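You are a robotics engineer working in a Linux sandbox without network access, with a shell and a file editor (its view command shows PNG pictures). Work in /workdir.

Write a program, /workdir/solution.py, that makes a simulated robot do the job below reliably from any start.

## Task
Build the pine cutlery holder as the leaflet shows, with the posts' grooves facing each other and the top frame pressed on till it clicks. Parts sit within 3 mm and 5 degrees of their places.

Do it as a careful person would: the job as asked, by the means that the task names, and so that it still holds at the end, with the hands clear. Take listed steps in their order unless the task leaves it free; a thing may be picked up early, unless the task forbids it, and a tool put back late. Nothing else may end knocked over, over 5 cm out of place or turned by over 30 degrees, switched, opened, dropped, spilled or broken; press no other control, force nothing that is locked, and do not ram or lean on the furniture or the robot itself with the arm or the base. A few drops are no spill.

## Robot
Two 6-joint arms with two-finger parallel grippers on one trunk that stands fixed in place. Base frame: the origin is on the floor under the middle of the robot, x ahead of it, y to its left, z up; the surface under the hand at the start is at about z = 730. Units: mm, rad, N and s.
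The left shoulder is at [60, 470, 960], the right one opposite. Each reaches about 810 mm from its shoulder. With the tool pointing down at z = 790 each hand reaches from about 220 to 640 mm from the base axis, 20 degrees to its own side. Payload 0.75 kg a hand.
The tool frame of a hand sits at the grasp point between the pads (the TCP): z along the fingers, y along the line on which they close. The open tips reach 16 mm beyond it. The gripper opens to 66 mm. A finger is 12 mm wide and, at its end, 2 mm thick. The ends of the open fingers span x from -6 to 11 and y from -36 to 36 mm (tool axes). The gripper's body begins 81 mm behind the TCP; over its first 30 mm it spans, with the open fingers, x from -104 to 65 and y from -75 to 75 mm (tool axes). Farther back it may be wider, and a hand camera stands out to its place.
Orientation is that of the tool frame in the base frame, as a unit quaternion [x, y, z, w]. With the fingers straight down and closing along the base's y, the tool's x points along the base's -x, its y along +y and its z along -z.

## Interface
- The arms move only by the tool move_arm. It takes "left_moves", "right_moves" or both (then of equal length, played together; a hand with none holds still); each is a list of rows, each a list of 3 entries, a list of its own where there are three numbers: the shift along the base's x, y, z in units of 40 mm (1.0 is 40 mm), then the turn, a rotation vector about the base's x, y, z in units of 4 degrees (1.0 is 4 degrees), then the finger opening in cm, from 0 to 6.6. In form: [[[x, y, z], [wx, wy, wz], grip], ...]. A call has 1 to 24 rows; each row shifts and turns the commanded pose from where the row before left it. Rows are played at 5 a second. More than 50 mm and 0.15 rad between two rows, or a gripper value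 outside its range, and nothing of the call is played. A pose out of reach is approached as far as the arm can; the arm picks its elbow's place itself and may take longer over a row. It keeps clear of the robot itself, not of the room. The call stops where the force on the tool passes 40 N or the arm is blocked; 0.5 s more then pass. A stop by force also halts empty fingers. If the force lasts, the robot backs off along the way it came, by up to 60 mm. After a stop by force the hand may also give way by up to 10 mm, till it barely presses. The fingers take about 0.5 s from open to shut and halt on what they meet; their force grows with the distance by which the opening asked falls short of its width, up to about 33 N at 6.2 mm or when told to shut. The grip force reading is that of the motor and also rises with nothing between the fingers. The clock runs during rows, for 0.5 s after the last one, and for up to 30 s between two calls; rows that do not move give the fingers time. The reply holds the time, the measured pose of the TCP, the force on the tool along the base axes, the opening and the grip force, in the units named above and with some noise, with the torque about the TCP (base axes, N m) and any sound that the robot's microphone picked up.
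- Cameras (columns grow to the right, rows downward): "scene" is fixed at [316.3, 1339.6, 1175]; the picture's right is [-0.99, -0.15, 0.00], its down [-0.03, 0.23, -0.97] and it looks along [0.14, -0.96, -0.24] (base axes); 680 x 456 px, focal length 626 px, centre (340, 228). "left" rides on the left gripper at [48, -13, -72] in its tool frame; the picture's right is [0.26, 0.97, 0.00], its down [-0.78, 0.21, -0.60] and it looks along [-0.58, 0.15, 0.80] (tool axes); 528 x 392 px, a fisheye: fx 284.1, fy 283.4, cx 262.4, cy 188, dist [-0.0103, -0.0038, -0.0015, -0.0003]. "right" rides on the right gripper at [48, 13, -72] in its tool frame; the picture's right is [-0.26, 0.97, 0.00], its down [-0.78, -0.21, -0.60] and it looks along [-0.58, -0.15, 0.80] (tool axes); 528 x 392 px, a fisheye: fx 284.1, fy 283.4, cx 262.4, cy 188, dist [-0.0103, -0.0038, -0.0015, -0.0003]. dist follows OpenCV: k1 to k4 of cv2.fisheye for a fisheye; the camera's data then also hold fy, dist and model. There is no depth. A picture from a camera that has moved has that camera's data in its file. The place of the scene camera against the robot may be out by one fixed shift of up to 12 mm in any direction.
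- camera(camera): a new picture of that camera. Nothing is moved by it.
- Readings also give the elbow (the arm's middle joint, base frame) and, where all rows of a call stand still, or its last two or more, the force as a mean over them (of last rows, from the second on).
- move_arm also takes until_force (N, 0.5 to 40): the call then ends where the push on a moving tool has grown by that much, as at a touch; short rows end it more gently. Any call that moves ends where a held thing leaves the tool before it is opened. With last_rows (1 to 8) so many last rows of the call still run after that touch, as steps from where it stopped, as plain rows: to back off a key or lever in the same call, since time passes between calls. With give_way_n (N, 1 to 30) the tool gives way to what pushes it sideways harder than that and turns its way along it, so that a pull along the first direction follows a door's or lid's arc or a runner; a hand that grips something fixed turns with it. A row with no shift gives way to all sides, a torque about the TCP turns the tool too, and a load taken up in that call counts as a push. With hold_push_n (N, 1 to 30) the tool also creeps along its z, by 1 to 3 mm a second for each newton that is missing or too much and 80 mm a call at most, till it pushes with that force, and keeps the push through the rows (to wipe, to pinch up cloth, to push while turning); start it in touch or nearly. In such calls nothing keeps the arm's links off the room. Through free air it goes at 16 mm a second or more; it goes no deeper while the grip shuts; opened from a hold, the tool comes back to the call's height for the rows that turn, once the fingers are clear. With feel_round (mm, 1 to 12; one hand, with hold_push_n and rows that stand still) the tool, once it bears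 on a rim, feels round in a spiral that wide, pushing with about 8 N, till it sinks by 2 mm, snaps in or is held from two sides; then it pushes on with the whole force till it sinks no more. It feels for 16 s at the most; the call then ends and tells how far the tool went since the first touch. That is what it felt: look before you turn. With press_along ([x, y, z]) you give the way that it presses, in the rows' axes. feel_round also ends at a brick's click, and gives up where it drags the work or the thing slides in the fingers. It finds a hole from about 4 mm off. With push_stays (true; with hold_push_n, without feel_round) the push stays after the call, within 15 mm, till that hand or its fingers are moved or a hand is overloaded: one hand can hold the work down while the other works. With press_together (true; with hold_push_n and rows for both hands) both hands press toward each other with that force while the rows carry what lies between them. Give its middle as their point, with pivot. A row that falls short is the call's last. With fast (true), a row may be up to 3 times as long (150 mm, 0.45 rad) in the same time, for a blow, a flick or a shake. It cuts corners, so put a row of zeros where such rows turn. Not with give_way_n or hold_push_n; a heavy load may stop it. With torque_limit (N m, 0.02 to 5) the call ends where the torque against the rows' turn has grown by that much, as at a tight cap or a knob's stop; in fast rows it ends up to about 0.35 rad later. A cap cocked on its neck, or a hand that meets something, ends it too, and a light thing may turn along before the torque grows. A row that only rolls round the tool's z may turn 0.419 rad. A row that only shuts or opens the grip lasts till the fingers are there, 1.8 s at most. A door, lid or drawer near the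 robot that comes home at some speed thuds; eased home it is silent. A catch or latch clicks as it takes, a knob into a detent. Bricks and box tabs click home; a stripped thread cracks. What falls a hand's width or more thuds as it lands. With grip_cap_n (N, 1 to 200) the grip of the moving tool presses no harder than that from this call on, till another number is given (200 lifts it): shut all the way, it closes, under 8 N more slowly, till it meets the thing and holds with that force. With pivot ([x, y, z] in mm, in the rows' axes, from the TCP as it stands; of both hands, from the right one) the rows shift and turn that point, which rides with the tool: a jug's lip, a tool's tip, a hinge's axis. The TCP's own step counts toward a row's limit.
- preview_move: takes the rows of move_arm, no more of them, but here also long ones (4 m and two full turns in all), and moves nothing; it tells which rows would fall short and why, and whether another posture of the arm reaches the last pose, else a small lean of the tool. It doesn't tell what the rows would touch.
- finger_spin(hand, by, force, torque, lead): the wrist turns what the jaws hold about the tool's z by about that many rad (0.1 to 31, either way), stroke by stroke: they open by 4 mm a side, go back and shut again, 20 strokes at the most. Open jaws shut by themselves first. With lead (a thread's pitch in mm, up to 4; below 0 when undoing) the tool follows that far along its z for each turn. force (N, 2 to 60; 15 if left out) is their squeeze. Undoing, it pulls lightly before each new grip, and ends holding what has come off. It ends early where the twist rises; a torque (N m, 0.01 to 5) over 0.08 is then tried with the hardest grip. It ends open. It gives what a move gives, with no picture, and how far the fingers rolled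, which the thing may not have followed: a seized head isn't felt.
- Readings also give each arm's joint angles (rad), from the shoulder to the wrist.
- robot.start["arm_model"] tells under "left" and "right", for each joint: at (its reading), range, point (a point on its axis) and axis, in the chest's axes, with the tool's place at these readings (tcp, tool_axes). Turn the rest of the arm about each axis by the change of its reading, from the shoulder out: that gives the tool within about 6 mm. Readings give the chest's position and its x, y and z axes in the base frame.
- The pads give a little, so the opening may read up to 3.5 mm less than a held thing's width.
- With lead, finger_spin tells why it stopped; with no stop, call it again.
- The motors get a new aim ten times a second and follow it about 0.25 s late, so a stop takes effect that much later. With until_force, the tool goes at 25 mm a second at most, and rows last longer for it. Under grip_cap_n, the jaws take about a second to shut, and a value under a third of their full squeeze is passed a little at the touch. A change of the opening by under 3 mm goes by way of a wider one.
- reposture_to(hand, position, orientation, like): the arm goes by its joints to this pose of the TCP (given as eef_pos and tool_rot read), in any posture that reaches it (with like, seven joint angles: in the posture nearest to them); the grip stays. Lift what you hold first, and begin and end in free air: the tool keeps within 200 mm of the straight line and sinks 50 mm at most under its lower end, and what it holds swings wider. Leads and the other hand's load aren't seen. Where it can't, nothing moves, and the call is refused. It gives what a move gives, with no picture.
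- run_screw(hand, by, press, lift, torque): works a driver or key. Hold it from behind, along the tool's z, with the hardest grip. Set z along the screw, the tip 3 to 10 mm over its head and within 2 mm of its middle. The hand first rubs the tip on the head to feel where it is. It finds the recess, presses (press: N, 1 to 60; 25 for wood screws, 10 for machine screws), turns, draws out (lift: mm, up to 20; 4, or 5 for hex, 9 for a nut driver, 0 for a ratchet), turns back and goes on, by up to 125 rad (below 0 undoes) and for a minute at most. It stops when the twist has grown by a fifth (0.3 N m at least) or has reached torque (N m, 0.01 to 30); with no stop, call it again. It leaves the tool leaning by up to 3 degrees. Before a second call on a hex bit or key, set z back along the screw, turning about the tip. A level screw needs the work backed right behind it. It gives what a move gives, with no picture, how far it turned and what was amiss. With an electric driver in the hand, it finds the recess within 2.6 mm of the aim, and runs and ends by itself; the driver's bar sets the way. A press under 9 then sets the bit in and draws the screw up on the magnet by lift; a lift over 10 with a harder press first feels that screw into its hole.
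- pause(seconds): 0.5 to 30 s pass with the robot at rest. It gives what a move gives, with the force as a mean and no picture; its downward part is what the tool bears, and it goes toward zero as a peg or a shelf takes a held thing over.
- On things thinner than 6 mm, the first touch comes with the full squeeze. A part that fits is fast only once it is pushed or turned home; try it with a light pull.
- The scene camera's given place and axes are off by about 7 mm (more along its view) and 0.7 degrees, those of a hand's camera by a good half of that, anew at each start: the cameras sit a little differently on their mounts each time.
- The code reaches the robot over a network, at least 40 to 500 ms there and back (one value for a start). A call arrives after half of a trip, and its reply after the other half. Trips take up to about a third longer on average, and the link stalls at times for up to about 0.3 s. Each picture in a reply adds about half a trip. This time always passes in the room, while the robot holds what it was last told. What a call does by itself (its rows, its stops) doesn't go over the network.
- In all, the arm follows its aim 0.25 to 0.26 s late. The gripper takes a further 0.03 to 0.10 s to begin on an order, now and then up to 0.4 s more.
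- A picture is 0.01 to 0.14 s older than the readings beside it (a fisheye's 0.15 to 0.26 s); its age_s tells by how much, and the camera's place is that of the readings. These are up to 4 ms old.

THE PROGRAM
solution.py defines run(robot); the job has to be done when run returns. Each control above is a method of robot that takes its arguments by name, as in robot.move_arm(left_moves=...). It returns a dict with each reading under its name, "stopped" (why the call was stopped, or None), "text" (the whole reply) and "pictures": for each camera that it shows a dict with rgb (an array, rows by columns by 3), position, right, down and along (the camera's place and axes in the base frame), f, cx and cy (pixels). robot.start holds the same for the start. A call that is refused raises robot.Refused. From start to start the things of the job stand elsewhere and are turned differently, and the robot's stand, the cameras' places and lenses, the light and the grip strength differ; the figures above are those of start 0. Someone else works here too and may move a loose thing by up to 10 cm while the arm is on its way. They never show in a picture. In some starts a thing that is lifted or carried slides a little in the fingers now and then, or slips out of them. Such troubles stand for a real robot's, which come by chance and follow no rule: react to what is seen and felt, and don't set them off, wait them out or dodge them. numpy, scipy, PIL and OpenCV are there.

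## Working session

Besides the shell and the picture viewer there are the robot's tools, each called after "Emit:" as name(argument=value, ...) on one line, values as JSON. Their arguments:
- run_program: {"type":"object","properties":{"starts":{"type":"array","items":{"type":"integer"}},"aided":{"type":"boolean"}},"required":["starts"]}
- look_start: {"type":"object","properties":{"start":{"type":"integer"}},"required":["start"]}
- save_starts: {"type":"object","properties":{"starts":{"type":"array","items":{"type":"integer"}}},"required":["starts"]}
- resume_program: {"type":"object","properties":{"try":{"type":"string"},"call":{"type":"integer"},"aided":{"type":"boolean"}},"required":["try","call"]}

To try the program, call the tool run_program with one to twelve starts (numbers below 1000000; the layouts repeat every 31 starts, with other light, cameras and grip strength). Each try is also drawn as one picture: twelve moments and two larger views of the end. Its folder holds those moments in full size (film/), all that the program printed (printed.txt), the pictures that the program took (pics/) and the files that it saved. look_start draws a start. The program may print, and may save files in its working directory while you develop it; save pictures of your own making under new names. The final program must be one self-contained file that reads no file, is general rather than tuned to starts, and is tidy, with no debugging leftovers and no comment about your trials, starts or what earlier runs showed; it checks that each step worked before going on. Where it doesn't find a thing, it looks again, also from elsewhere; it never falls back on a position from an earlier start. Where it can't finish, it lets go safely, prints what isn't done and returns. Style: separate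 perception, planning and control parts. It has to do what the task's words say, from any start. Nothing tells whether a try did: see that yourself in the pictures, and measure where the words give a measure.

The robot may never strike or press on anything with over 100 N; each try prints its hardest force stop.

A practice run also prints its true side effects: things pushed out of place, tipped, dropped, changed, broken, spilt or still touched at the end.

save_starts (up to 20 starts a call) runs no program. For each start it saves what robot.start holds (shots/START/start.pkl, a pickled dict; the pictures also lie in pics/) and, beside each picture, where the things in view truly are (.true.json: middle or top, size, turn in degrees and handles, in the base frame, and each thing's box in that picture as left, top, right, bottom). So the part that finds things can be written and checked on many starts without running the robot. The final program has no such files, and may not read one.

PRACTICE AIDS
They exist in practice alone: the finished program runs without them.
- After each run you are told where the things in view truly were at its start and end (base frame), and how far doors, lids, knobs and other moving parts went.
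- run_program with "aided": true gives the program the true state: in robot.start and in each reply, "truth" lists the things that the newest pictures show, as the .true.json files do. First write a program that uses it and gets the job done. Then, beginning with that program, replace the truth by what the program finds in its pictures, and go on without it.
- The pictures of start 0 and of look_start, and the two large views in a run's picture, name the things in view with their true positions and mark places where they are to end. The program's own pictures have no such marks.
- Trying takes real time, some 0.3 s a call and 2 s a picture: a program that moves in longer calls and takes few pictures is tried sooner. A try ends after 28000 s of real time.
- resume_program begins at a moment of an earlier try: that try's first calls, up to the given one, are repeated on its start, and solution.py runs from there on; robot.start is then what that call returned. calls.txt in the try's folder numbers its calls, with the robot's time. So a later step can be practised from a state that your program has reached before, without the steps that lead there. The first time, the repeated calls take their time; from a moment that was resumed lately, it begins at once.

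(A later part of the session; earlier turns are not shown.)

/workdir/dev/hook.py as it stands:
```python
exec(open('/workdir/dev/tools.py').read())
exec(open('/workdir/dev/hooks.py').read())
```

View /workdir/view/a.png

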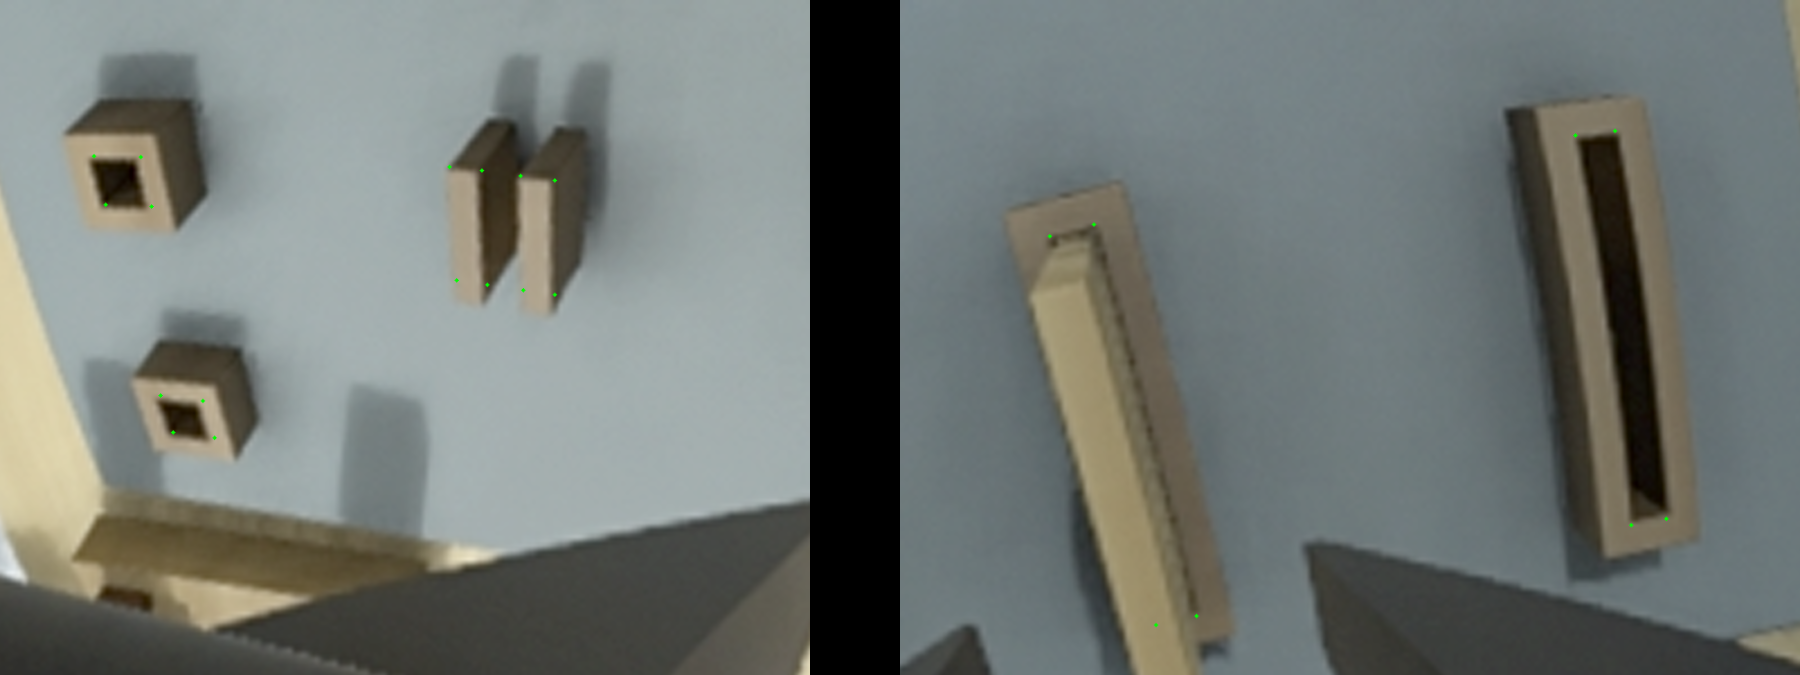

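```bash
cd /workdir/dev; wc -l src/*.py hooks.py hook.py; cat src/a_geometry.py src/b_kit.py
```

```text
   169 src/a_geometry.py
   225 src/b_kit.py
   558 src/c_perception.py
   347 src/d_planning.py
   175 src/e_control.py
   332 src/f_job.py
    92 hooks.py
     2 hook.py
  1900 total
"""Builds the pine cutlery holder: four posts, two wide panels, three narrow panels, the top frame.

Parts of this file: geometry, the kit's shapes, perception, planning, control, and the job itself.
Units are mm, rad and N; poses are 4 x 4 matrices in the robot's base frame unless said otherwise.
"""
import functools
import itertools

import cv2
import numpy as np
from scipy.spatial import ConvexHull
from scipy.spatial.transform import Rotation

# ======================================================================================
# Geometry
# ======================================================================================

SIDES = ('left', 'right')
OTHER = {'left': 'right', 'right': 'left'}
SIGN = {'left': 1, 'right': -1}
X, Y, Z = np.eye(3)
DEG = np.pi / 180


def turn(vector):
    return Rotation.from_rotvec(vector).as_matrix()


def turn_vector(matrix):
    return Rotation.from_matrix(matrix).as_rotvec()


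def about(axis, angle):
    """The rotation (or rotations) about the x, y or z axis."""
    result = np.tile(np.eye(3), np.shape(angle) + (1, 1))
    i, j = (axis + 1) % 3, (axis + 2) % 3
    result[..., i, i] = result[..., j, j] = np.cos(angle)
    result[..., j, i], result[..., i, j] = np.sin(angle), -np.sin(angle)
    return result


def about_y(angle):
    return about(1, angle)


def about_z(angle):
    return about(2, angle)


def pose(position=(0, 0, 0), rotation=np.eye(3)):
    result = np.eye(4)
    result[:3, :3], result[:3, 3] = rotation, position
    return result


def upright(x, y, z, yaw=0.0):
    return pose((x, y, z), about_z(yaw))


def nudge(step):
    """The pose (or poses) made of a shift and a rotation vector."""
    step = np.asarray(step, float)
    result = np.tile(np.eye(4), step.shape[:-1] + (1, 1))
    result[..., :3, :3], result[..., :3, 3] = turn(step[..., 3:]), step[..., :3]
    return result


def invert(frame):
    return pose(-frame[:3, :3].T @ frame[:3, 3], frame[:3, :3].T)


def carry(frame, points):
    return points @ np.swapaxes(frame[..., :3, :3], -1, -2) + (frame[:, None, :3, 3] if frame.ndim == 3 else frame[:3, 3])


def offset(first, second):
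    """The shift and the rotation vector that lead from one pose to another, in the axes of the first."""
    step = invert(first) @ second
    return np.r_[step[:3, 3], turn_vector(step[:3, :3])]


def raised(frame, height):
    return pose(Z * height) @ frame


def yaw_of(frame):
    return np.arctan2(frame[1, 0], frame[0, 0])


def tilt_of(frame):
    return np.arccos(np.clip(frame[2, 2], -1, 1))


def wrap(angle, period=2 * np.pi):
    return (angle + period / 2) % period - period / 2


def blend(first, second, share):
    """The pose that lies that share of the straight way from the first to the second."""
    rotation = turn(share * turn_vector(second[:3, :3] @ first[:3, :3].T)) @ first[:3, :3]
    return pose(first[:3, 3] + share * (second[:3, 3] - first[:3, 3]), rotation)


def twists_of(frame):
    """How shifts along and turns about a frame's axes move the space: columns of (velocity at 0, spin)."""
    axes = frame[:3, :3]
    return np.block([[axes, np.cross(frame[:3, 3], axes.T).T], [np.zeros((3, 3)), axes]])


def hand_pose(position, heading=0.0, lean=0.0):
    """Fingers down, closing across the heading, their tips leaning forward along it."""
    return pose(position, about_z(heading) @ about_y(np.pi - lean))


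SHOULDER = {side: np.array([60.0, 470.0 * SIGN[side], 960.0]) for side in SIDES}
UPPER_ARM, FOREARM, HAND = np.array([60.0, 0.0, 300.0]), 300.0, 200.0


def arm_chain(side, joints):
    """The tool's pose, and each joint's axis and a point on it."""
    s = -SIGN[side]
    upper = about_z(s * joints[0]) @ about_y(joints[1])
    elbow = SHOULDER[side] + upper @ UPPER_ARM
    fore = upper @ about_y(joints[2])
    wrist = elbow + FOREARM * fore[:, 2]
    hand = fore @ about_z(s * joints[3]) @ about_y(joints[4])
    axes = np.array([s * Z, upper[:, 1], upper[:, 1], s * fore[:, 2], hand[:, 1], s * hand[:, 2]])
    points = np.array([SHOULDER[side], SHOULDER[side], elbow, wrist, wrist, wrist])
    return pose(wrist + HAND * hand[:, 2], hand @ about_z(s * joints[5])), axes, points


def tool_at(side, joints):
    return arm_chain(side, joints)[0]


def joints_for(side, tool):
    """The joint angles, elbow up, that put the tool there (or many tools); a stretched arm if it is too far."""
    s = -SIGN[side]
    x, y, z = np.moveaxis(wrist_of(side, tool), -1, 0)
    upper, crook = np.linalg.norm(UPPER_ARM), np.arctan2(UPPER_ARM[0], UPPER_ARM[2])
    bend = np.arccos(np.clip((x * x + y * y + z * z - upper ** 2 - FOREARM ** 2) / (2 * upper * FOREARM), -1, 1))
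    waist = np.arctan2(y, x)
    shoulder = np.arctan2(np.hypot(x, y), z) - np.arctan2(FOREARM * np.sin(bend), upper + FOREARM * np.cos(bend)) - crook
    rest = about_y(-shoulder - bend - crook) @ about_z(-waist) @ tool[..., :3, :3]
    return np.stack([s * waist, shoulder, bend + crook, s * np.arctan2(rest[..., 1, 2], rest[..., 0, 2]),
                     np.arccos(np.clip(rest[..., 2, 2], -1, 1)), s * np.arctan2(rest[..., 2, 1], -rest[..., 2, 0])], -1)


def wrist_of(side, tool):
    """The way from the shoulder to the wrist."""
    return tool[..., :3, 3] - HAND * tool[..., :3, 2] - SHOULDER[side]


def bearing(side, point):
    """The heading from the shoulder to a point."""
    return np.arctan2(point[1] - SHOULDER[side][1], point[0] - SHOULDER[side][0])


def nearer_side(point):
    return min(SIDES, key=lambda side: np.linalg.norm(point - SHOULDER[side]))


def camera_mount(side):
    """The hand camera's nominal pose in the tool frame (x right, y down, z along its view)."""
    s = SIGN[side]
    axes = np.array([[.2567 * s, .9665, 0], [-.775, .2058 * s, -.5975], [-.5775, .1533 * s, .8018]]).T
    return pose((48.5, -12.7 * s, -73.0), turn(turn_vector(axes)))


# ======================================================================================
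# The kit's and the gripper's shapes
# ======================================================================================

PINE, WALNUT, GREY, RACK = 1, 2, 3, 4
TABLE_Z, BOARD_THICKNESS, BASE_THICKNESS = 730.0, 8.0, 20.0
HOLE_X, HOLE_Y = 62.0, 37.0
TENON, POST_TOP, DOWEL_TOP, PANEL_HEIGHT, RIB_TOP = 13.0, 101.0, 109.0, 87.5, 77.5


class Shape:
    """A rigid thing made of boxes (x0, x1, y0, y1, z0, z1, material), as the cameras see it.

    Its edges are sampled as points with directions, grouped in short runs; its faces as spots with
    a material. Round holes add rings of edge; blanks are boxes that hide things but show no edges.
    """

    def __init__(self, boxes, step=2.0, rings=(), blanks=()):
        self.low, self.high = self.corners(boxes)
        self.materials = np.array([box[6] for box in boxes])
        lines = self.straight_edges(step) + [self.ring(*ring) for ring in rings]
        self.points = np.concatenate([points for points, _ in lines])
        self.directions = np.concatenate([directions for _, directions in lines])
        self.line = np.concatenate([np.full(len(points), k) for k, (points, _) in enumerate(lines)])
        bits = np.concatenate([np.arange(len(points)) // (4 if np.ptp(directions, axis=0).max() == 0 else 2)
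                               for points, directions in lines])
        self.run = np.unique(self.line * 1000 + bits, return_inverse=True)[1]
        self.spots, self.spot_materials = self.face_spots(4 * step)
        self.low, self.high = self.corners(list(boxes) + list(blanks))
        self.skin = self.skin_points()
        self.size = np.linalg.norm(self.skin[:, :2], axis=1).max()

    @staticmethod
    def corners(boxes):
        spans = np.array([box[:6] for box in boxes], float).reshape(-1, 3, 2)
        return spans.min(2), spans.max(2)

    def material_at(self, points):
        inside = ((points[:, None] > self.low) & (points[:, None] < self.high)).all(2)
        return (inside * self.materials).max(1)

    def straight_edges(self, step):
        """The pieces of the boxes' edges along which the surface folds or changes its material."""
        lines = []
        for a, along in enumerate(np.eye(3)):
            first, second = np.roll(along, 1), np.roll(along, 2)
            places = {(u, v) for low, high in zip(self.low, self.high)
                      for u in (low @ first, high @ first) for v in (low @ second, high @ second)}
            stations = np.arange(self.low[:, a].min() + .513 * step, self.high[:, a].max() - .3 * step, step)
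            for u, v in sorted(places):
                points = u * first + v * second + stations[:, None] * along
                around = np.array([self.material_at(points + .05 * (i * first + j * second))
                                   for i in (-1, 1) for j in (-1, 1)])
                solid = (around > 0).sum(0)
                shows = (solid % 2 == 1) | ((solid == 2) & (2 * around.max(0) != around.sum(0)))
                if shows.sum() > 1:
                    lines.append((points[shows], np.tile(along, (shows.sum(), 1))))
        return lines

    @staticmethod
    def ring(centre, radius):
        angles = np.arange(20) * np.pi / 10
        outward = np.c_[np.cos(angles), np.sin(angles), 0 * angles]
        return np.array(centre) + radius * outward, np.cross(Z, outward)

    def face_spots(self, step):
        spots, materials = [], []
        for low, high, material in zip(self.low, self.high, self.materials):
            counts = np.maximum(1, np.round((high - low) / step)).astype(int)
            grids = [low[a] + (np.arange(counts[a]) + .5) / counts[a] * (high[a] - low[a]) for a in range(3)]
            for a, face in [(a, face) for a in range(3) for face in (low[a] - .02, high[a] + .02)]:
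                points = np.array(list(itertools.product(*[[face] if b == a else grids[b] for b in range(3)])))
                points = points[(self.material_at(points) == 0) & (points[:, 2] > 0)]
                spots.append(points)
                materials.append(np.full(len(points), material))
        return np.concatenate(spots), np.concatenate(materials)

    def skin_points(self, step=8.0):
        """A coarse lattice on the boxes' faces, for keeping clear of them."""
        points = []
        for low, high in zip(self.low, self.high):
            lattice = np.array(list(itertools.product(*[np.linspace(a, b, int(2 + (b - a) / step)) for a, b in zip(low, high)])))
            points.append(lattice[((lattice == low) | (lattice == high)).any(1)])
        points = np.concatenate(points)
        return points[np.unique(np.round(points / 6), axis=0, return_index=True)[1]]

    def hides(self, eye, points):
        """Which points (in this shape's frame) it hides from the eye."""
        rays = points - eye
        rays[np.abs(rays) < 1e-9] = 1e-9
        first, second = (self.low + .08 - eye) / rays[:, None], (self.high - .08 - eye) / rays[:, None]
        enter, leave = np.minimum(first, second).max(2), np.maximum(first, second).min(2)
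        return ((enter < leave) & (enter < 1) & (leave > 0)).any(1)

    def distance(self, points):
        """How far the points (in this shape's frame) are from it."""
        gaps = np.maximum(0, np.maximum(self.low - points[:, None], points[:, None] - self.high))
        return np.sqrt((gaps ** 2).sum(2).min(1))


def holed_base(half=5.7):
    x0, x1, y0, y1 = HOLE_X - half, HOLE_X + half, HOLE_Y - half, HOLE_Y + half
    slabs = [(-80, 80, -y0, y0), (-80, 80, y1, 55), (-80, 80, -55, -y1)]
    slabs += [(u, v, s * y0, s * y1) for s in (-1, 1) for u, v in ((-80, -x1), (-x0, x0), (x1, 80))]
    return [slab + (0, BASE_THICKNESS, PINE) for slab in slabs] + [(-80, 80, -55, 55, 0, 6, PINE)]


BASE = Shape(holed_base())
# A post's grooves open to its own +x and +y.
POST = Shape([box + (TENON, POST_TOP, WALNUT) for box in
              ((-9, 3.9, -9, 3.9), (3.9, 9, -9, -3.5), (-9, -3.5, 3.9, 9), (3.5, 9, 3.5, 9))]
             + [(-5, 5, -5, 5, 0, TENON, PINE)], step=1.5, blanks=[(-4, 4, -4, 4, POST_TOP, DOWEL_TOP)])
# A wide panel's ribs stand out to its own +y.
WIDE_PANEL = Shape([(-57.5, 57.5, -3, 3, 0, PANEL_HEIGHT, PINE)]
                   + [(s * 3.5, s * 8.3, 3, 8, 0, RIB_TOP, WALNUT) for s in (-1, 1)])
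NARROW_PANEL = Shape([(-32.5, 32.5, -3, 3, 0, PANEL_HEIGHT, PINE)])
FRAME = Shape([box + (0, 10, WALNUT) for s in (-1, 1) for box in ((-73, 73, s * 27, s * 47), (s * 53, s * 73, -27, 27))]
              + [(-6, 6, -27, 27, 0, 28, WALNUT)],
              rings=[((i * HOLE_X, j * HOLE_Y, 10), 4.0) for i in (-1, 1) for j in (-1, 1)])

# How the kit comes packed: each part's shape and its (x, y, yaw) on its board.
POST_RACK = [(POST, x, -85, yaw * DEG) for x, yaw in ((-100, 90), (-34, 0), (32, -90), (98, 90))] \
    + [(WIDE_PANEL, 0, y, np.pi) for y in (0, 85)]
PANEL_RACK = [(NARROW_PANEL, -75, y, 0) for y in (-85, 0, 85)]


def board_with(rack):
    holders = []
    for shape, x, y, _ in rack:
        half_x, half_y, top = {POST: (13, 13, 21), WIDE_PANEL: (50, 10, 26), NARROW_PANEL: (39, 10, 26)}[shape]
        holders.append((x - half_x, x + half_x, y - half_y, y + half_y, BOARD_THICKNESS, top))
    shape = Shape([(-145, 145, -135, 135, 0, BOARD_THICKNESS, GREY)], step=4.0, blanks=holders)
    free = shape.distance(shape.spots + 4 * Z) > 3
    shape.spots, shape.spot_materials = shape.spots[free], shape.spot_materials[free]
    shape.skin = shape.skin[shape.skin[:, 2] > 20]
    return shape


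POST_BOARD, PANEL_BOARD = board_with(POST_RACK), board_with(PANEL_RACK)


class Place:
    """Where a part belongs on the base.

    Its slots are the part's right poses there. Coming down, the part can move sideways till it is
    `hover` above a slot and enters its fit at `mouth`. The `mates` are the points of its foot that
    enter, and `play` is how far they may be off along its x and y.
    """

    def __init__(self, name, shape, position, yaws, mouth, hover, mates, play):
        self.name, self.shape, self.mouth, self.hover = name, shape, mouth, hover
        self.slots = [upright(*position, yaw * DEG) for yaw in yaws]
        self.mates, self.play = np.array([(x, y, 0.0) for x, y in mates]), np.array(play)


CORNERS = ((-1, -1), (1, -1), (1, 1), (-1, 1))
POST_FOOT, POST_HEIGHT = BASE_THICKNESS - TENON, POST_TOP - TENON
# The leaflet's steps, each with the places that it fills.
LEAFLET = [
    [Place('corner post', POST, (i * HOLE_X, j * HOLE_Y, POST_FOOT), [90 * k], TENON, TENON + 5, [(0, 0)], (.8, .8))
     for k, (i, j) in enumerate(CORNERS)],
    [Place('wide panel', WIDE_PANEL, (0, j * HOLE_Y, BASE_THICKNESS), [90 + 90 * j], POST_HEIGHT, POST_HEIGHT + 12,
           [(-55.5, 0), (55.5, 0)], (1.1, .55)) for j in (-1, 1)],
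    [Place('end panel', NARROW_PANEL, (i * HOLE_X, 0, BASE_THICKNESS), [90, -90], POST_HEIGHT, POST_HEIGHT + 12,
           [(-30.5, 0), (30.5, 0)], (1.1, .55)) for i in (-1, 1)],
    [Place('divider', NARROW_PANEL, (0, 0, BASE_THICKNESS), [90, -90], RIB_TOP, PANEL_HEIGHT + 5,
           [(-31, 0), (31, 0)], (1.2, .55))],
    [Place('top frame', FRAME, (0, 0, BASE_THICKNESS + POST_HEIGHT), [0, 180], 8, 14,
           [(i * HOLE_X, j * HOLE_Y) for i, j in CORNERS], (1.4, 1.4))]]

# A finger in the tool frame, with y counted outward from its pad: convex pieces, and the straight
# edges that its own hand's camera sees against the background.
FINGER_PIECES = [
    np.array([(-1.5, 0, 16), (8, 0, 16), (8.5, 2, 16), (-1.5, 2, 16), (-26, 7, -53), (-26, 30, -50), (17, 5.5, -38), (19.7, 26, -39)]),
    np.array([(x, y, z) for x, z in ((14, -35), (21, -38), (26.5, -46), (26.5, -60), (14, -60)) for y in (6, 30)]),
    np.array(list(itertools.product((-26, 24), (7, 30), (-53, -81))))]
FINGER_EDGES = [((-1.05, 0, 16.07), (-26.12, 6.97, -52.64)), ((7.81, 0, 16.2), (-1.75, -.1, 15.87)),
                ((8.54, 1.9, 16.72), (19.7, 26.23, -38.98))]
PADS = pose(8 * Z)
# The rest of the gripper: its body with the bracket, and the camera.
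HAND_PIECES = [np.array(list(itertools.product((-45, 45), (-75, 75), (-81, -111)))),
               np.array(list(itertools.product((-125, -45), (-35, 35), (-81, -135)))),
               np.array(list(itertools.product((-35, 35), (-35, 35), (-111, -230)))),
               np.array(list(itertools.product((35, 70), (-32, 32), (-66, -111))))]


def gripper_pieces(opening):
    fingers = [(piece + Y * opening / 2) * (1, s, 1) for piece in FINGER_PIECES for s in (-1, 1)]
    return fingers, HAND_PIECES


@functools.cache
def gripper_faces(opening):
    """The gripper's convex pieces as their faces' planes, the fingers' first, and all their corners."""
    pieces = sum(gripper_pieces(opening), [])
    return [np.unique(ConvexHull(piece).equations.round(3), axis=0) for piece in pieces], np.concatenate(pieces)


def fingers_hide(eye, points, opening, margin=1.0):
    """Which points (in the tool frame) the fingers hide from the eye, or nearly."""
    rays, hidden = points - eye, np.zeros(len(points), bool)
    ends = 1 - 3 * margin / np.linalg.norm(rays, axis=1)
    for faces in gripper_faces(round(2 * opening) / 2)[0][:2 * len(FINGER_PIECES)]:
        rates = rays @ faces[:, :3].T
        crossings = (margin - faces[:, :3] @ eye - faces[:, 3]) / (rates + 1e-12)
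        hidden |= np.where(rates < 0, crossings, 0).max(1) < np.minimum(np.where(rates > 0, crossings, 1).min(1), ends)
    return hidden


def finger_outline(opening):
    """Points on both fingers' edges, the edges' directions, and a point inside the finger of each."""
    shares = np.linspace(.15, .85, 16)[:, None]
    edges = [(np.array([*edge, (0, 12, -25)]) + Y * opening / 2) * (1, s, 1) for edge in FINGER_EDGES for s in (-1, 1)]
    return (np.concatenate([a + shares * (b - a) for a, b, _ in edges]),
            np.repeat([(b - a) / np.linalg.norm(b - a) for a, b, _ in edges], len(shares), axis=0),
            np.repeat([inside for _, _, inside in edges], len(shares), axis=0))


def between_corners(piece, count):
    """Points on the lines between all corners of a convex piece."""
    first, second = np.triu_indices(len(piece), 1)
    shares = np.linspace(0, 1, count)[:, None, None]
    return (piece[first] * shares + piece[second] * (1 - shares)).reshape(-1, 3)
```

```bash
cd /workdir/dev; cat src/e_control.py
```

```text
# ======================================================================================
# Control
# ======================================================================================

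STIFFNESS = np.array([60, 240, 220, 45, 70, 12]) * 1e3      # N mm for each rad that a joint is pushed aside
FRICTION = np.array([4, 11, 7, 2, 1.5, 3.5]) * 1e-3         # rad by which a joint trails its aim
LEVERS = np.array([500, 500, 400, 280, 280, 230])           # about how many mm the hand moves for each rad
SLACK = 13.0                                                # mm of command that friction swallows between down and up
NO_FORCE = np.zeros(3)


class Trouble(Exception):
    """A step went wrong in a way that may be put right by trying anew."""


def sag(side, joints):
    """How far the arm's weight turns each joint from its aim."""
    tool, axes, _ = arm_chain(side, joints)
    hand = axes @ np.cross(tool[:3, 2], -Z)
    fore, upper = np.sin(joints[1] + joints[2]), np.sin(joints[1] + .197)
    return 1e-3 * np.array([0, 17 * upper + 10 * fore, 8 * fore + 4 * hand[2], 6 * hand[3], 8 * hand[4], 0])


def command_for(side, joints, way=0.0, force=NO_FORCE):
    """The command that holds the soft joints at these readings, as they move that way and the fingertips push."""
    tool, axes, points = arm_chain(side, joints)
    give = np.cross(axes, carry(tool, 16 * Z) - points) @ force / STIFFNESS
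    return tool_at(side, joints + FRICTION * way - sag(side, joints) + give)


class Hands:
    """Moves the arms by poses as they truly are, and takes their pictures.

    The robot takes steps of its command and never tells the command itself, so that is kept here and
    set right by where the arms come to rest.
    """

    def __init__(self, robot, scene):
        self.robot, self.scene, self.reply = robot, scene, robot.start
        self.command = {side: command_for(side, scene.joints[side]) for side in SIDES}
        self.grip, self.white = dict.fromkeys(SIDES, 66.0), dict.fromkeys(SIDES)
        self.clicks = 0

    def call(self, name, **arguments):
        self.reply = getattr(self.robot, name)(**arguments)
        self.scene.joints = {side: read_joints(self.reply, side) for side in SIDES}
        self.clicks += 'snap' in self.reply['text'] or 'click' in self.reply['text']

    def picture(self, side):
        picture = Picture(self.robot.camera(camera=side)['pictures'][side], self.reply, side, self.white[side])
        self.white[side] = picture.white
        self.scene.take_in(picture)
        return picture

    def width(self, side):
        return self.reply[side + '_grip_width']

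    def upthrust(self, side):
        return self.reply[side + '_contact_force'][2]

    def readings_for(self, side, tool):
        return joints_for(side, tool) - self.scene.offsets[side]

    # ---- rows

    def rows_to(self, side, target):
        """The rows of move_arm that take the command to a pose."""
        command = self.command[side]
        shift, spin = target[:3, 3] - command[:3, 3], turn_vector(target[:3, :3] @ command[:3, :3].T)
        count = int(1 + max(np.linalg.norm(shift) / 48, np.linalg.norm(spin) / .145))
        shift, spin = np.round(shift / count / 40, 3), np.round(spin / count / (4 * DEG), 3)
        self.command[side] = pose(command[:3, 3] + 40 * count * shift, turn(4 * DEG * count * spin) @ command[:3, :3])
        return [[shift.tolist(), spin.tolist(), self.grip[side] / 10]] * count

    def play(self, side, *legs):
        """Plays lists of commands, in as few calls as will not break a list in two."""
        batches = [[]]
        for leg in legs:
            rows = [row for target in leg for row in self.rows_to(side, target)]
            if batches[-1] and len(batches[-1]) + len(rows) > 24:
                batches.append([])
            batches[-1] += rows
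        for rows in [batch[start:start + 24] for batch in batches for start in range(0, len(batch), 24)]:
            self.call('move_arm', **{side + '_moves': rows})
            if self.reply['stopped'] or 'out of reach' in self.reply['text']:
                self.command[side] = tool_at(side, self.scene.joints[side])
                raise Trouble(f"the {side} arm's move ended early: {self.reply['stopped'] or 'out of reach'}")

    def set_grip(self, side, opening):
        self.grip[side] = opening
        self.play(side, [self.command[side]])

    # ---- moves through the air

    def reposture(self, side, tool):
        """A move by the robot's own planner, after which the command is known for certain."""
        joints = self.readings_for(side, tool)
        command = command_for(side, joints)
        self.call('reposture_to', hand=side, position=command[:3, 3].tolist(), like=np.insert(joints, 2, 0).tolist(),
                  orientation=Rotation.from_matrix(command[:3, :3]).as_quat().tolist())
        self.command[side] = command

    def paced(self, side, tools, speed):
        """Readings along a way through the poses that starts and ends softly, by about so many mm a row."""
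        joints = np.array([self.readings_for(side, tool) for tool in tools])
        marks = np.r_[0, np.cumsum(np.abs(np.diff(joints, axis=0) * LEVERS).max(1) + 1e-6)]
        stations = (1 - np.cos(np.linspace(0, np.pi, int(2.9 + marks[-1] / speed))[1:])) / 2 * marks[-1]
        return np.array([np.interp(stations, marks, column) for column in joints.T]).T

    def follow(self, side, *legs, force=NO_FORCE, learn=.7):
        """Takes the joints along lists of readings, leading each in the way that it has to go."""
        commands, last, way = [], self.scene.joints[side], np.zeros(6)
        for leg in legs:
            commands.append([])
            for joints in leg:
                moving = np.abs(joints - last) * LEVERS > .6
                way, last = np.where(moving, np.sign(joints - last), way), np.where(moving, joints, last)
                commands[-1].append(command_for(side, joints, way, force))
        commands[-1] += 2 * commands[-1][-1:] + [command_for(side, joints, .3 * way, force)]
        self.play(side, *commands)
        missed = learn * np.abs(way) * (self.scene.joints[side] - joints)
        self.command[side] = self.command[side] @ invert(tool_at(side, joints)) @ tool_at(side, joints + missed)

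    def glide(self, side, tool, speed=15.0, **options):
        start = self.scene.pose(side)
        self.follow(side, self.paced(side, [blend(start, tool, share) for share in np.linspace(0, 1, 6)], speed), **options)

    def hang(self, side):
        """How far below the TCP the fingers or what they hold may reach."""
        return max([25.0] + [self.scene.pose(side)[2, 3] - carry(self.scene.pose(body), body.shape.skin)[:, 2].min()
                             for body in self.scene.bodies() if body.parent == side])

    def rise(self, side):
        tool = self.scene.pose(side)
        self.follow(side, self.paced(side, self.way_up(side, tool), 8))

    def way_up(self, side, tool):
        """Poses from this one up to where the hand and its load pass over all that stands on the table."""
        return [lifted(side, tool, height) for height in np.linspace(0, max(0, TRAVEL_Z + self.hang(side) - tool[2, 3]), 6)]

    def travel(self, side, tool):
        up, down = self.way_up(side, self.scene.pose(side)), self.way_up(side, tool)
        legs = [leg for leg in (up, [up[-1], down[-1]], down[::-1]) if leg[0] is up[-1] or leg[0][2, 3] != leg[-1][2, 3]]
        self.follow(side, *[self.paced(side, leg, 28) for leg in legs])

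    # ---- moves in touch

    def approach(self, side, target):
        """The commands by which a dab comes to its target: aside, above, there."""
        top = raised(target, DAB_LIFT)
        run_up = about_z(bearing(side, target[:3, 3])) @ (-14, -10, 0)
        return pose(top[:3, 3] + run_up, about_z(1.2 * DEG) @ top[:3, :3]), top, target

    def dab_command(self, side, tool):
        """The command with which a dab should end at this pose."""
        joints, lead = self.readings_for(side, tool), np.zeros(6)
        for step in np.diff(joints_for(side, np.array(2 * self.approach(side, tool_at(side, joints)))), axis=0):
            lead = np.clip(lead + step, -FRICTION, FRICTION)
        return command_for(side, joints, lead / FRICTION)

    def dab(self, side, target):
        """Goes up, swings out and in again, and comes straight down to a command.

        Friction then acts alike each time, so that the miss of one dab corrects the next.
        """
        aside, top, _ = self.approach(side, target)
        up = raised(self.command[side], top[2, 3] - self.command[side][2, 3])
        self.play(side, [up, up, aside, aside, top, top, top] + [blend(top, target, share) for share in (.4, .75, 1)])

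    def shift_height(self, side, change, speed=4.0, aside=0.0):
        """Moves the command straight up or down, or a little aslant."""
        shares = np.linspace(0, 1, int(2 + abs(change) / speed))[1:]
        self.play(side, [pose(share * (change * Z + aside)) @ self.command[side] for share in shares])
```

```bash
cd /workdir/dev; cat src/f_job.py | head -330
```

```text
# ======================================================================================
# The job
# ======================================================================================

PARKED = {side: hand_pose((250, 470 * SIGN[side], 1080)) for side in SIDES}
OUTLOOKS = [(400, 270), (300, 180), (500, 180), (300, 400), (500, 400), (400, -270)]
ALL_ROUND, HALF_ROUND = np.arange(-180, 180, 10) * DEG, np.arange(-90, 90, 10) * DEG
MOST_SETBACKS = 14


class Job:
    def __init__(self, robot):
        self.scene = Scene({side: read_joints(robot.start, side) for side in SIDES})
        self.hands, self.kit = Hands(robot, self.scene), Kit(self.scene)
        self.planner, self.out, self.held = None, set(SIDES), None

    # ---- looking

    def inspect(self, side, body):
        """Fits a thing that is not in a hand to a new picture. Tells whether that shows it; None if it cannot."""
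        picture = self.hands.picture(side)
        self.scene.track(picture, body.root(), (0, 6, 25), body)
        return self.scene.shows(picture, body)

    def use(self, side):
        """Gets the other arm out of this one's way."""
        if OTHER[side] in self.out:
            self.hands.travel(OTHER[side], PARKED[OTHER[side]])
        self.out = {side}

    def view(self, side, point, swing, distance):
        """A picture of a point from above, to which nothing is fitted yet."""
        self.use(side)
        self.hands.travel(side, view_of(side, point, swing, distance, self.hands.hang(side)))
        if not (self.held and self.held.side == side):
            self.hands.set_grip(side, 66)
        return self.hands.picture(side)

    def search(self, body, centre, radius, yaws, side=None):
        """Finds a thing near a point, looking from several sides if need be."""
        first, last_seen = side or nearer_side(centre), body.local
        for side, swing, farther in ((first, 0, 0), (first, 35, 40), (first, -35, 40), (OTHER[first], 0, 40), (first, 0, 120)):
            self.scene.forget(body)
            picture = self.view(side, centre, swing * DEG, 200 + radius + body.shape.size + farther)
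            self.scene.fit(picture, [member for board in self.kit.boards for member in self.scene.family(board)])
            if self.scene.locate(picture, body, centre, radius, yaws):
                return picture
        self.scene.put(body, None, last_seen, spread(5, .2, .1, 3))
        raise Trouble(f'the {body.name} was not found')

    def find_board(self, board, sign):
        self.scene.forget(board)
        for x, y in OUTLOOKS:
            centre = np.array([x, sign * y, TABLE_Z])
            side = nearer_side(centre)
            picture = self.view(side, centre, -bearing(side, centre), 480)
            if self.scene.fit_mount(picture) and self.scene.locate(picture, board, centre, 180, ALL_ROUND):
                return self.search(board, board.local[:3, 3], 108, yaw_of(board.local) + HALF_ROUND[7:12])
        raise Trouble(f'the {board.name} was not found')

    def survey(self):
        kit = self.kit
        for side in sorted(SIDES, key=lambda side: -SIGN[side] * self.scene.pose(side)[1, 3]):
            self.hands.reposture(side, PARKED[side])
        self.out = set()
        self.find_board(kit.boards[1], -1)
        self.search(kit.frame, carry(kit.boards[1].local, np.array([80, 20, BOARD_THICKNESS])), 120, HALF_ROUND)
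        self.find_board(kit.boards[0], 1)
        self.search(kit.base, np.mean([board.local[:3, 3] for board in kit.boards], axis=0) + 20 * X, 130, HALF_ROUND)
        self.planner = Planner(kit)

    def take_stock(self):
        """Finds all loose things anew, near where they were last seen."""
        for body in (*self.kit.boards, self.kit.frame, self.kit.base):
            if body.parent is None:
                self.search(body, body.local[:3, 3], 120, yaw_of(body.local) + HALF_ROUND)

    # ---- bringing the base within reach

    def push_base(self, push, side, tools):
        base, hands = self.kit.base, self.hands
        planned = self.scene.pose(base)
        self.use(side)
        hands.set_grip(side, 0)
        hands.travel(side, raised(tools[0], 40))
        if self.inspect(side, base) is False:
            raise Trouble('the base is not where it was')
        tools = self.scene.pose(base) @ invert(planned) @ tools
        hands.glide(side, tools[0], 8)
        way = tools[-1][:3, 3] - tools[0][:3, 3]
        hands.follow(side, hands.paced(side, tools, 6), force=way / np.linalg.norm(way), learn=0)
        hands.glide(side, pose(-8 * way / np.linalg.norm(way) + 4 * Z) @ self.scene.pose(side), learn=0)
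        expected = self.scene.pose(base) @ push.motion[-1]
        self.search(base, expected[:3, 3], 54, yaw_of(expected) + HALF_ROUND[5:14], side)

    def slide_base(self, handle, way):
        """Slides the base along a way by one of its parts, then sets that part straight in its fit again."""
        side, base, hands, scene = handle.side, self.kit.base, self.hands, self.scene
        self.pick(handle, 3)
        hold = invert(scene.pose(base)) @ scene.pose(side)
        way = way @ [blend(invert(way[0]) @ scene.pose(base), pose(), share) for share in np.linspace(0, 1, len(way))]
        hands.follow(side, hands.paced(side, way @ hold, 8), learn=0)
        moved = scene.pose(side) @ invert(hold)
        scene.put(base, None, upright(*moved[:2, 3], base.local[2, 3], yaw_of(moved)), spread(1.5, .3, .1, .5))
        scene.let_swing(base, handle.slot[:3, 3], 6 * DEG if handle.part.shape is POST else 1.5 * DEG)
        self.watch(handle, give=4)
        for _ in range(4):
            if np.abs(self.miss(handle)[3:]).max() < 1.2 * DEG:
                break
            hands.glide(side, self.tool_for(handle, 4), 5, learn=0)
            self.watch(handle, give=4)
        self.seat(handle)

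    # ---- taking a part to its place

    def pick(self, transfer, lift):
        side, part, hands, scene = transfer.side, transfer.part, self.hands, self.scene
        grasp = lambda: scene.pose(part) @ transfer.grasp
        self.use(side)
        hands.grip[side] = opening_for(transfer.width)
        hands.travel(side, lifted(side, grasp(), 60))
        if not self.inspect(side, part):
            raise Trouble(f'the {transfer.place.name} is not where it was')
        for attempt in range(4):
            hands.glide(side, grasp(), 9)
            self.inspect(side, part)
            if np.abs(offset(grasp(), scene.pose(side)) / (2.5, 1.2, 3, DEG, 2 * DEG, DEG)).max() < 1:
                break
        hands.set_grip(side, 0)
        if not -3.8 < hands.width(side) - transfer.width < 2.5:
            raise Trouble(f'the fingers shut to {hands.width(side)} mm on the {transfer.place.name}')
        self.held = transfer
        self.kit.unsettle(part)
        scene.grip(part, side, transfer.grasp)
        hands.glide(side, raised(scene.pose(side), lift), 5, learn=0)
        self.check_hold(transfer)

    def miss(self, transfer):
        """The part's shift and turn from its seat."""
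        return offset(self.kit.seat(transfer.place, transfer.slot), self.scene.pose(transfer.part))

    def height(self, transfer):
        """How high the highest of the part's mates is above its seat."""
        return carry(nudge(self.miss(transfer)), transfer.place.mates)[:, 2].max()

    def tool_for(self, transfer, height, aim=(0, 0, 0)):
        """The tool's pose that has the held part so high above its seat, off by x, y and yaw."""
        return self.kit.seat(transfer.place, transfer.slot) @ upright(aim[0], aim[1], height, aim[2]) @ invert(transfer.part.local)

    def watch(self, transfer, give=1.0):
        """Looks at the held part and the holder, which may have given way since the last look."""
        picture = self.hands.picture(transfer.side)
        shaded = transfer.part.shape is FRAME and self.height(transfer) < 25
        merit = self.scene.track(picture, self.kit.base, (.3 * give,) if shaded else (1.3 * give, 10, 25))
        self.check_hold(transfer, picture)
        if not shaded and merit is not None and merit < .42:
            raise Trouble('the base is not where it should be')
        return picture

    def check_hold(self, transfer, picture=None):
        """Fits the held part to a picture; to a new one with more doubt, as after lifting it."""
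        amounts = (0, 10, 35) if picture else (4, 12, 35)
        merit = self.scene.track(picture or self.hands.picture(transfer.side), transfer.part, amounts, origin=invert(transfer.grasp))
        if merit is not None and merit < .35:
            raise Trouble(f'the {transfer.place.name} is not in the fingers as it should be')

    def carry_over(self, transfer):
        """Brings the part over its place. The frame would hide the holder, so it stops short first for a look."""
        side, place = transfer.side, transfer.place
        above = lambda: lifted(side, self.tool_for(transfer, place.hover), 22)
        short, give = pose(110 * above()[:3, 0] * (1, 1, 0)) @ above(), 4
        self.use(side)
        if transfer.part.shape is FRAME and reaches(side, short) and self.planner.in_room(short[None], 66.0):
            self.hands.travel(side, short)
            self.watch(transfer, give)
            give = 1
        self.hands.travel(side, above())
        self.watch(transfer, give)
        self.hands.glide(side, self.tool_for(transfer, place.hover + 2), 6)
        self.watch(transfer)

    def corrected(self, transfer, command, tool, aim):
        """A dab's command, changed by what the part missed its aim by when the tool came to that pose.

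        Small misses are partly chance and count less. Tilts too small for the arm are left out.
        """
        height = offset(self.kit.seat(transfer.place, transfer.slot), tool @ transfer.part.local)[2]
        goal = self.tool_for(transfer, height, aim)
        foot, wanted = (carry(frame, transfer.part.local[:3, 3]) for frame in (tool, goal))
        spin = turn_vector(goal[:3, :3] @ tool[:3, :3].T)
        spin *= np.clip(np.abs(spin) / DEG, .5, 1) * (np.abs(spin) > (.7 * DEG, .7 * DEG, 0))
        shift = np.clip(np.linalg.norm(wanted - foot) / 3, .5, .9) * (wanted - foot) - np.cross(spin, foot - tool[:3, 3])
        return pose(command[:3, 3] + shift, turn(spin) @ command[:3, :3])

    def lower(self, transfer, aim, tolerance):
        """Lowers the part by small steps for as long as it keeps to its aim and nothing holds it up.

        Returns whether it went in, and the tool's pose when it last hung free.
        """
        mouth, lag = transfer.place.mouth, 0.0
        free, tried = self.scene.pose(transfer.side), self.miss(transfer)[[0, 1, 5]]
        while (above := self.height(transfer) - mouth) > -3.5:
            if lag > 1.9:
                aim.blocked_at(tried)
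                return False, free
            if above > .7 and lag < 1:
                free, tried = self.scene.pose(transfer.side), self.miss(transfer)[[0, 1, 5]]
                if aim.worst(tried - aim.point) > tolerance + .12 * max(above - 3, 0):
                    return False, free
            step = np.clip(above - 2.5, 2, 9)
            self.hands.shift_height(transfer.side, -step)
            self.watch(transfer)
            lag = max(0, lag + min(step, 2) - (above + mouth - self.height(transfer)) - .2)
        return True, free

    def enter(self, transfer):
        """Lines the part up over the mouth of its fit and lowers it gently, anew till it goes in."""
        side, place, hands, aim = transfer.side, transfer.place, self.hands, Aim(transfer.place)
        command, misses = hands.dab_command(side, self.tool_for(transfer, place.hover)), 0
        for _ in range(45):
            hands.dab(side, command)
            if not misses:
                self.watch(transfer)
            height, blocked = self.miss(transfer)[2], aim.blocked
            entered, free = self.lower(transfer, aim, .7 + .04 * misses)
            if entered:
                return
            misses = misses + 1 if aim.blocked == blocked else 0
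            command = self.corrected(transfer, raised(command, .4 * (place.hover - height)), free, aim.point)
        raise Trouble(f'the {place.name} did not go in')

    def push_home(self, transfer):
        """Pushes the part down its fit, keeping it on its line, till it bears on something; the frame till it clicks."""
        side, hands = transfer.side, self.hands
        free, pressed, stride = hands.upthrust(side), 0.0, 8
        silent = lambda: transfer.part.shape is FRAME and not hands.clicks
        while pressed < 11 + 12 * silent() and (pressed < 1.5 or hands.upthrust(side) - free < 6 + 12 * silent()):
            height, (x, y, *_) = self.height(transfer), self.miss(transfer)
            step = min(stride, max(height, 0) + 3.5)
            aside = self.kit.seat(transfer.place, transfer.slot)[:3, :3] @ np.clip((-.7 * x, -.7 * y, 0), -1.5, 1.5)
            hands.shift_height(side, -step, aside=aside * (height > 8))
            self.watch(transfer, give=2)
            sank = height - self.height(transfer)
            pressed = pressed + step - sank if sank < .4 * step or height - sank < 1 else 0.0
            free, stride = min(free, hands.upthrust(side)), 4 if pressed else min(stride + 6, 20)
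        if self.miss(transfer)[2] > (4 if transfer.part.shape is POST else 30) or silent():
            raise Trouble(f'the {transfer.place.name} stuck on its way down')
        hands.shift_height(side, min(pressed, 8) + SLACK / 2, 8)

    def release(self, transfer):
        """Lets the part go and looks at it. Returns how high it stands above its seat."""
        side, part, scene = transfer.side, transfer.part, self.scene
        proud = max(self.miss(transfer)[2], 0)
        self.hands.set_grip(side, opening_for(transfer.width))
        self.held = None
        self.kit.settle(transfer.place, transfer.slot, part, proud)
        self.hands.glide(side, lifted(side, scene.pose(side), 55), 10, learn=0)
        scene.loosen(self.kit.base, spread(1, 0, 0, .7))
        if self.inspect(side, part) is False:
            raise Trouble(f'the {transfer.place.name} does not stand in its place')
        proud = offset(transfer.slot, part.local)[2]
        self.kit.settle(transfer.place, transfer.slot, part, proud * (proud > 2.5))
        return proud

    def seat(self, transfer):
        """Pushes the part home and lets it go; takes it anew if it then stands proud."""
        for _ in range(3):
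            self.push_home(transfer)
            if self.release(transfer) < 2.5 or transfer.part.shape is FRAME:
                return
            self.pick(transfer, 0)
        raise Trouble(f'the {transfer.place.name} does not go right down')

    def fit_part(self, transfer):
        if not self.held:
            self.pick(transfer, GRASPS[transfer.part.shape].lift_out)
        self.carry_over(transfer)
        self.hands.clicks = 0
        self.enter(transfer)
        self.seat(transfer)

    # ---- the whole

    def advance(self):
        """Fits the next part, after moving the base if that makes it much easier."""
        planner = self.planner
        for _ in range(0 if self.held else 8):
            if not self.kit.filled and (push := planner.plan_push()):
                self.push_base(*push)
            elif self.kit.filled and (slide := planner.plan_slide()):
                self.slide_base(*slide)
            else:
                break
        transfer = self.held or planner.plan_transfer()
        if not transfer:
            planner.shun()
            raise Trouble(f'no arm can fit the {self.kit.steps_left()[0][0].name}')
        self.fit_part(transfer)

    def recover(self):
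        """Takes the hands out of the work and looks at everything anew."""
        hands, lost = self.hands, None
        if self.held and hands.width(self.held.side) < self.held.width - 3.8:
            lost, self.held = self.held.part, None
            if lost.shape is FRAME:
                self.scene.put(lost, None, upright(*self.scene.pose(lost)[:2, 3], TABLE_Z + 6, yaw_of(self.scene.pose(lost))), np.ones(6))
            else:
                self.kit.shelve(lost)
        for side in self.out:
            if not (self.held and self.held.side == side) and hands.grip[side] == 0 and hands.width(side) > 1.5:
                hands.set_grip(side, opening_for(hands.width(side)))
            hands.rise(side)
        self.take_stock()

    def build(self):
        for setbacks in range(MOST_SETBACKS):
            try:
                if not self.planner:
                    self.survey()
                elif setbacks:
                    self.recover()
                while self.kit.steps_left():
                    self.advance()
                break
            except Trouble as trouble:
                print(f'Setback: {trouble}.')
        for side in self.out:
            self.hands.travel(side, PARKED[side])
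```

```bash
cd /workdir/dev; cat src/f_job.py | tail -n +331
```

```text
def run(robot):
    Job(robot).build()
```

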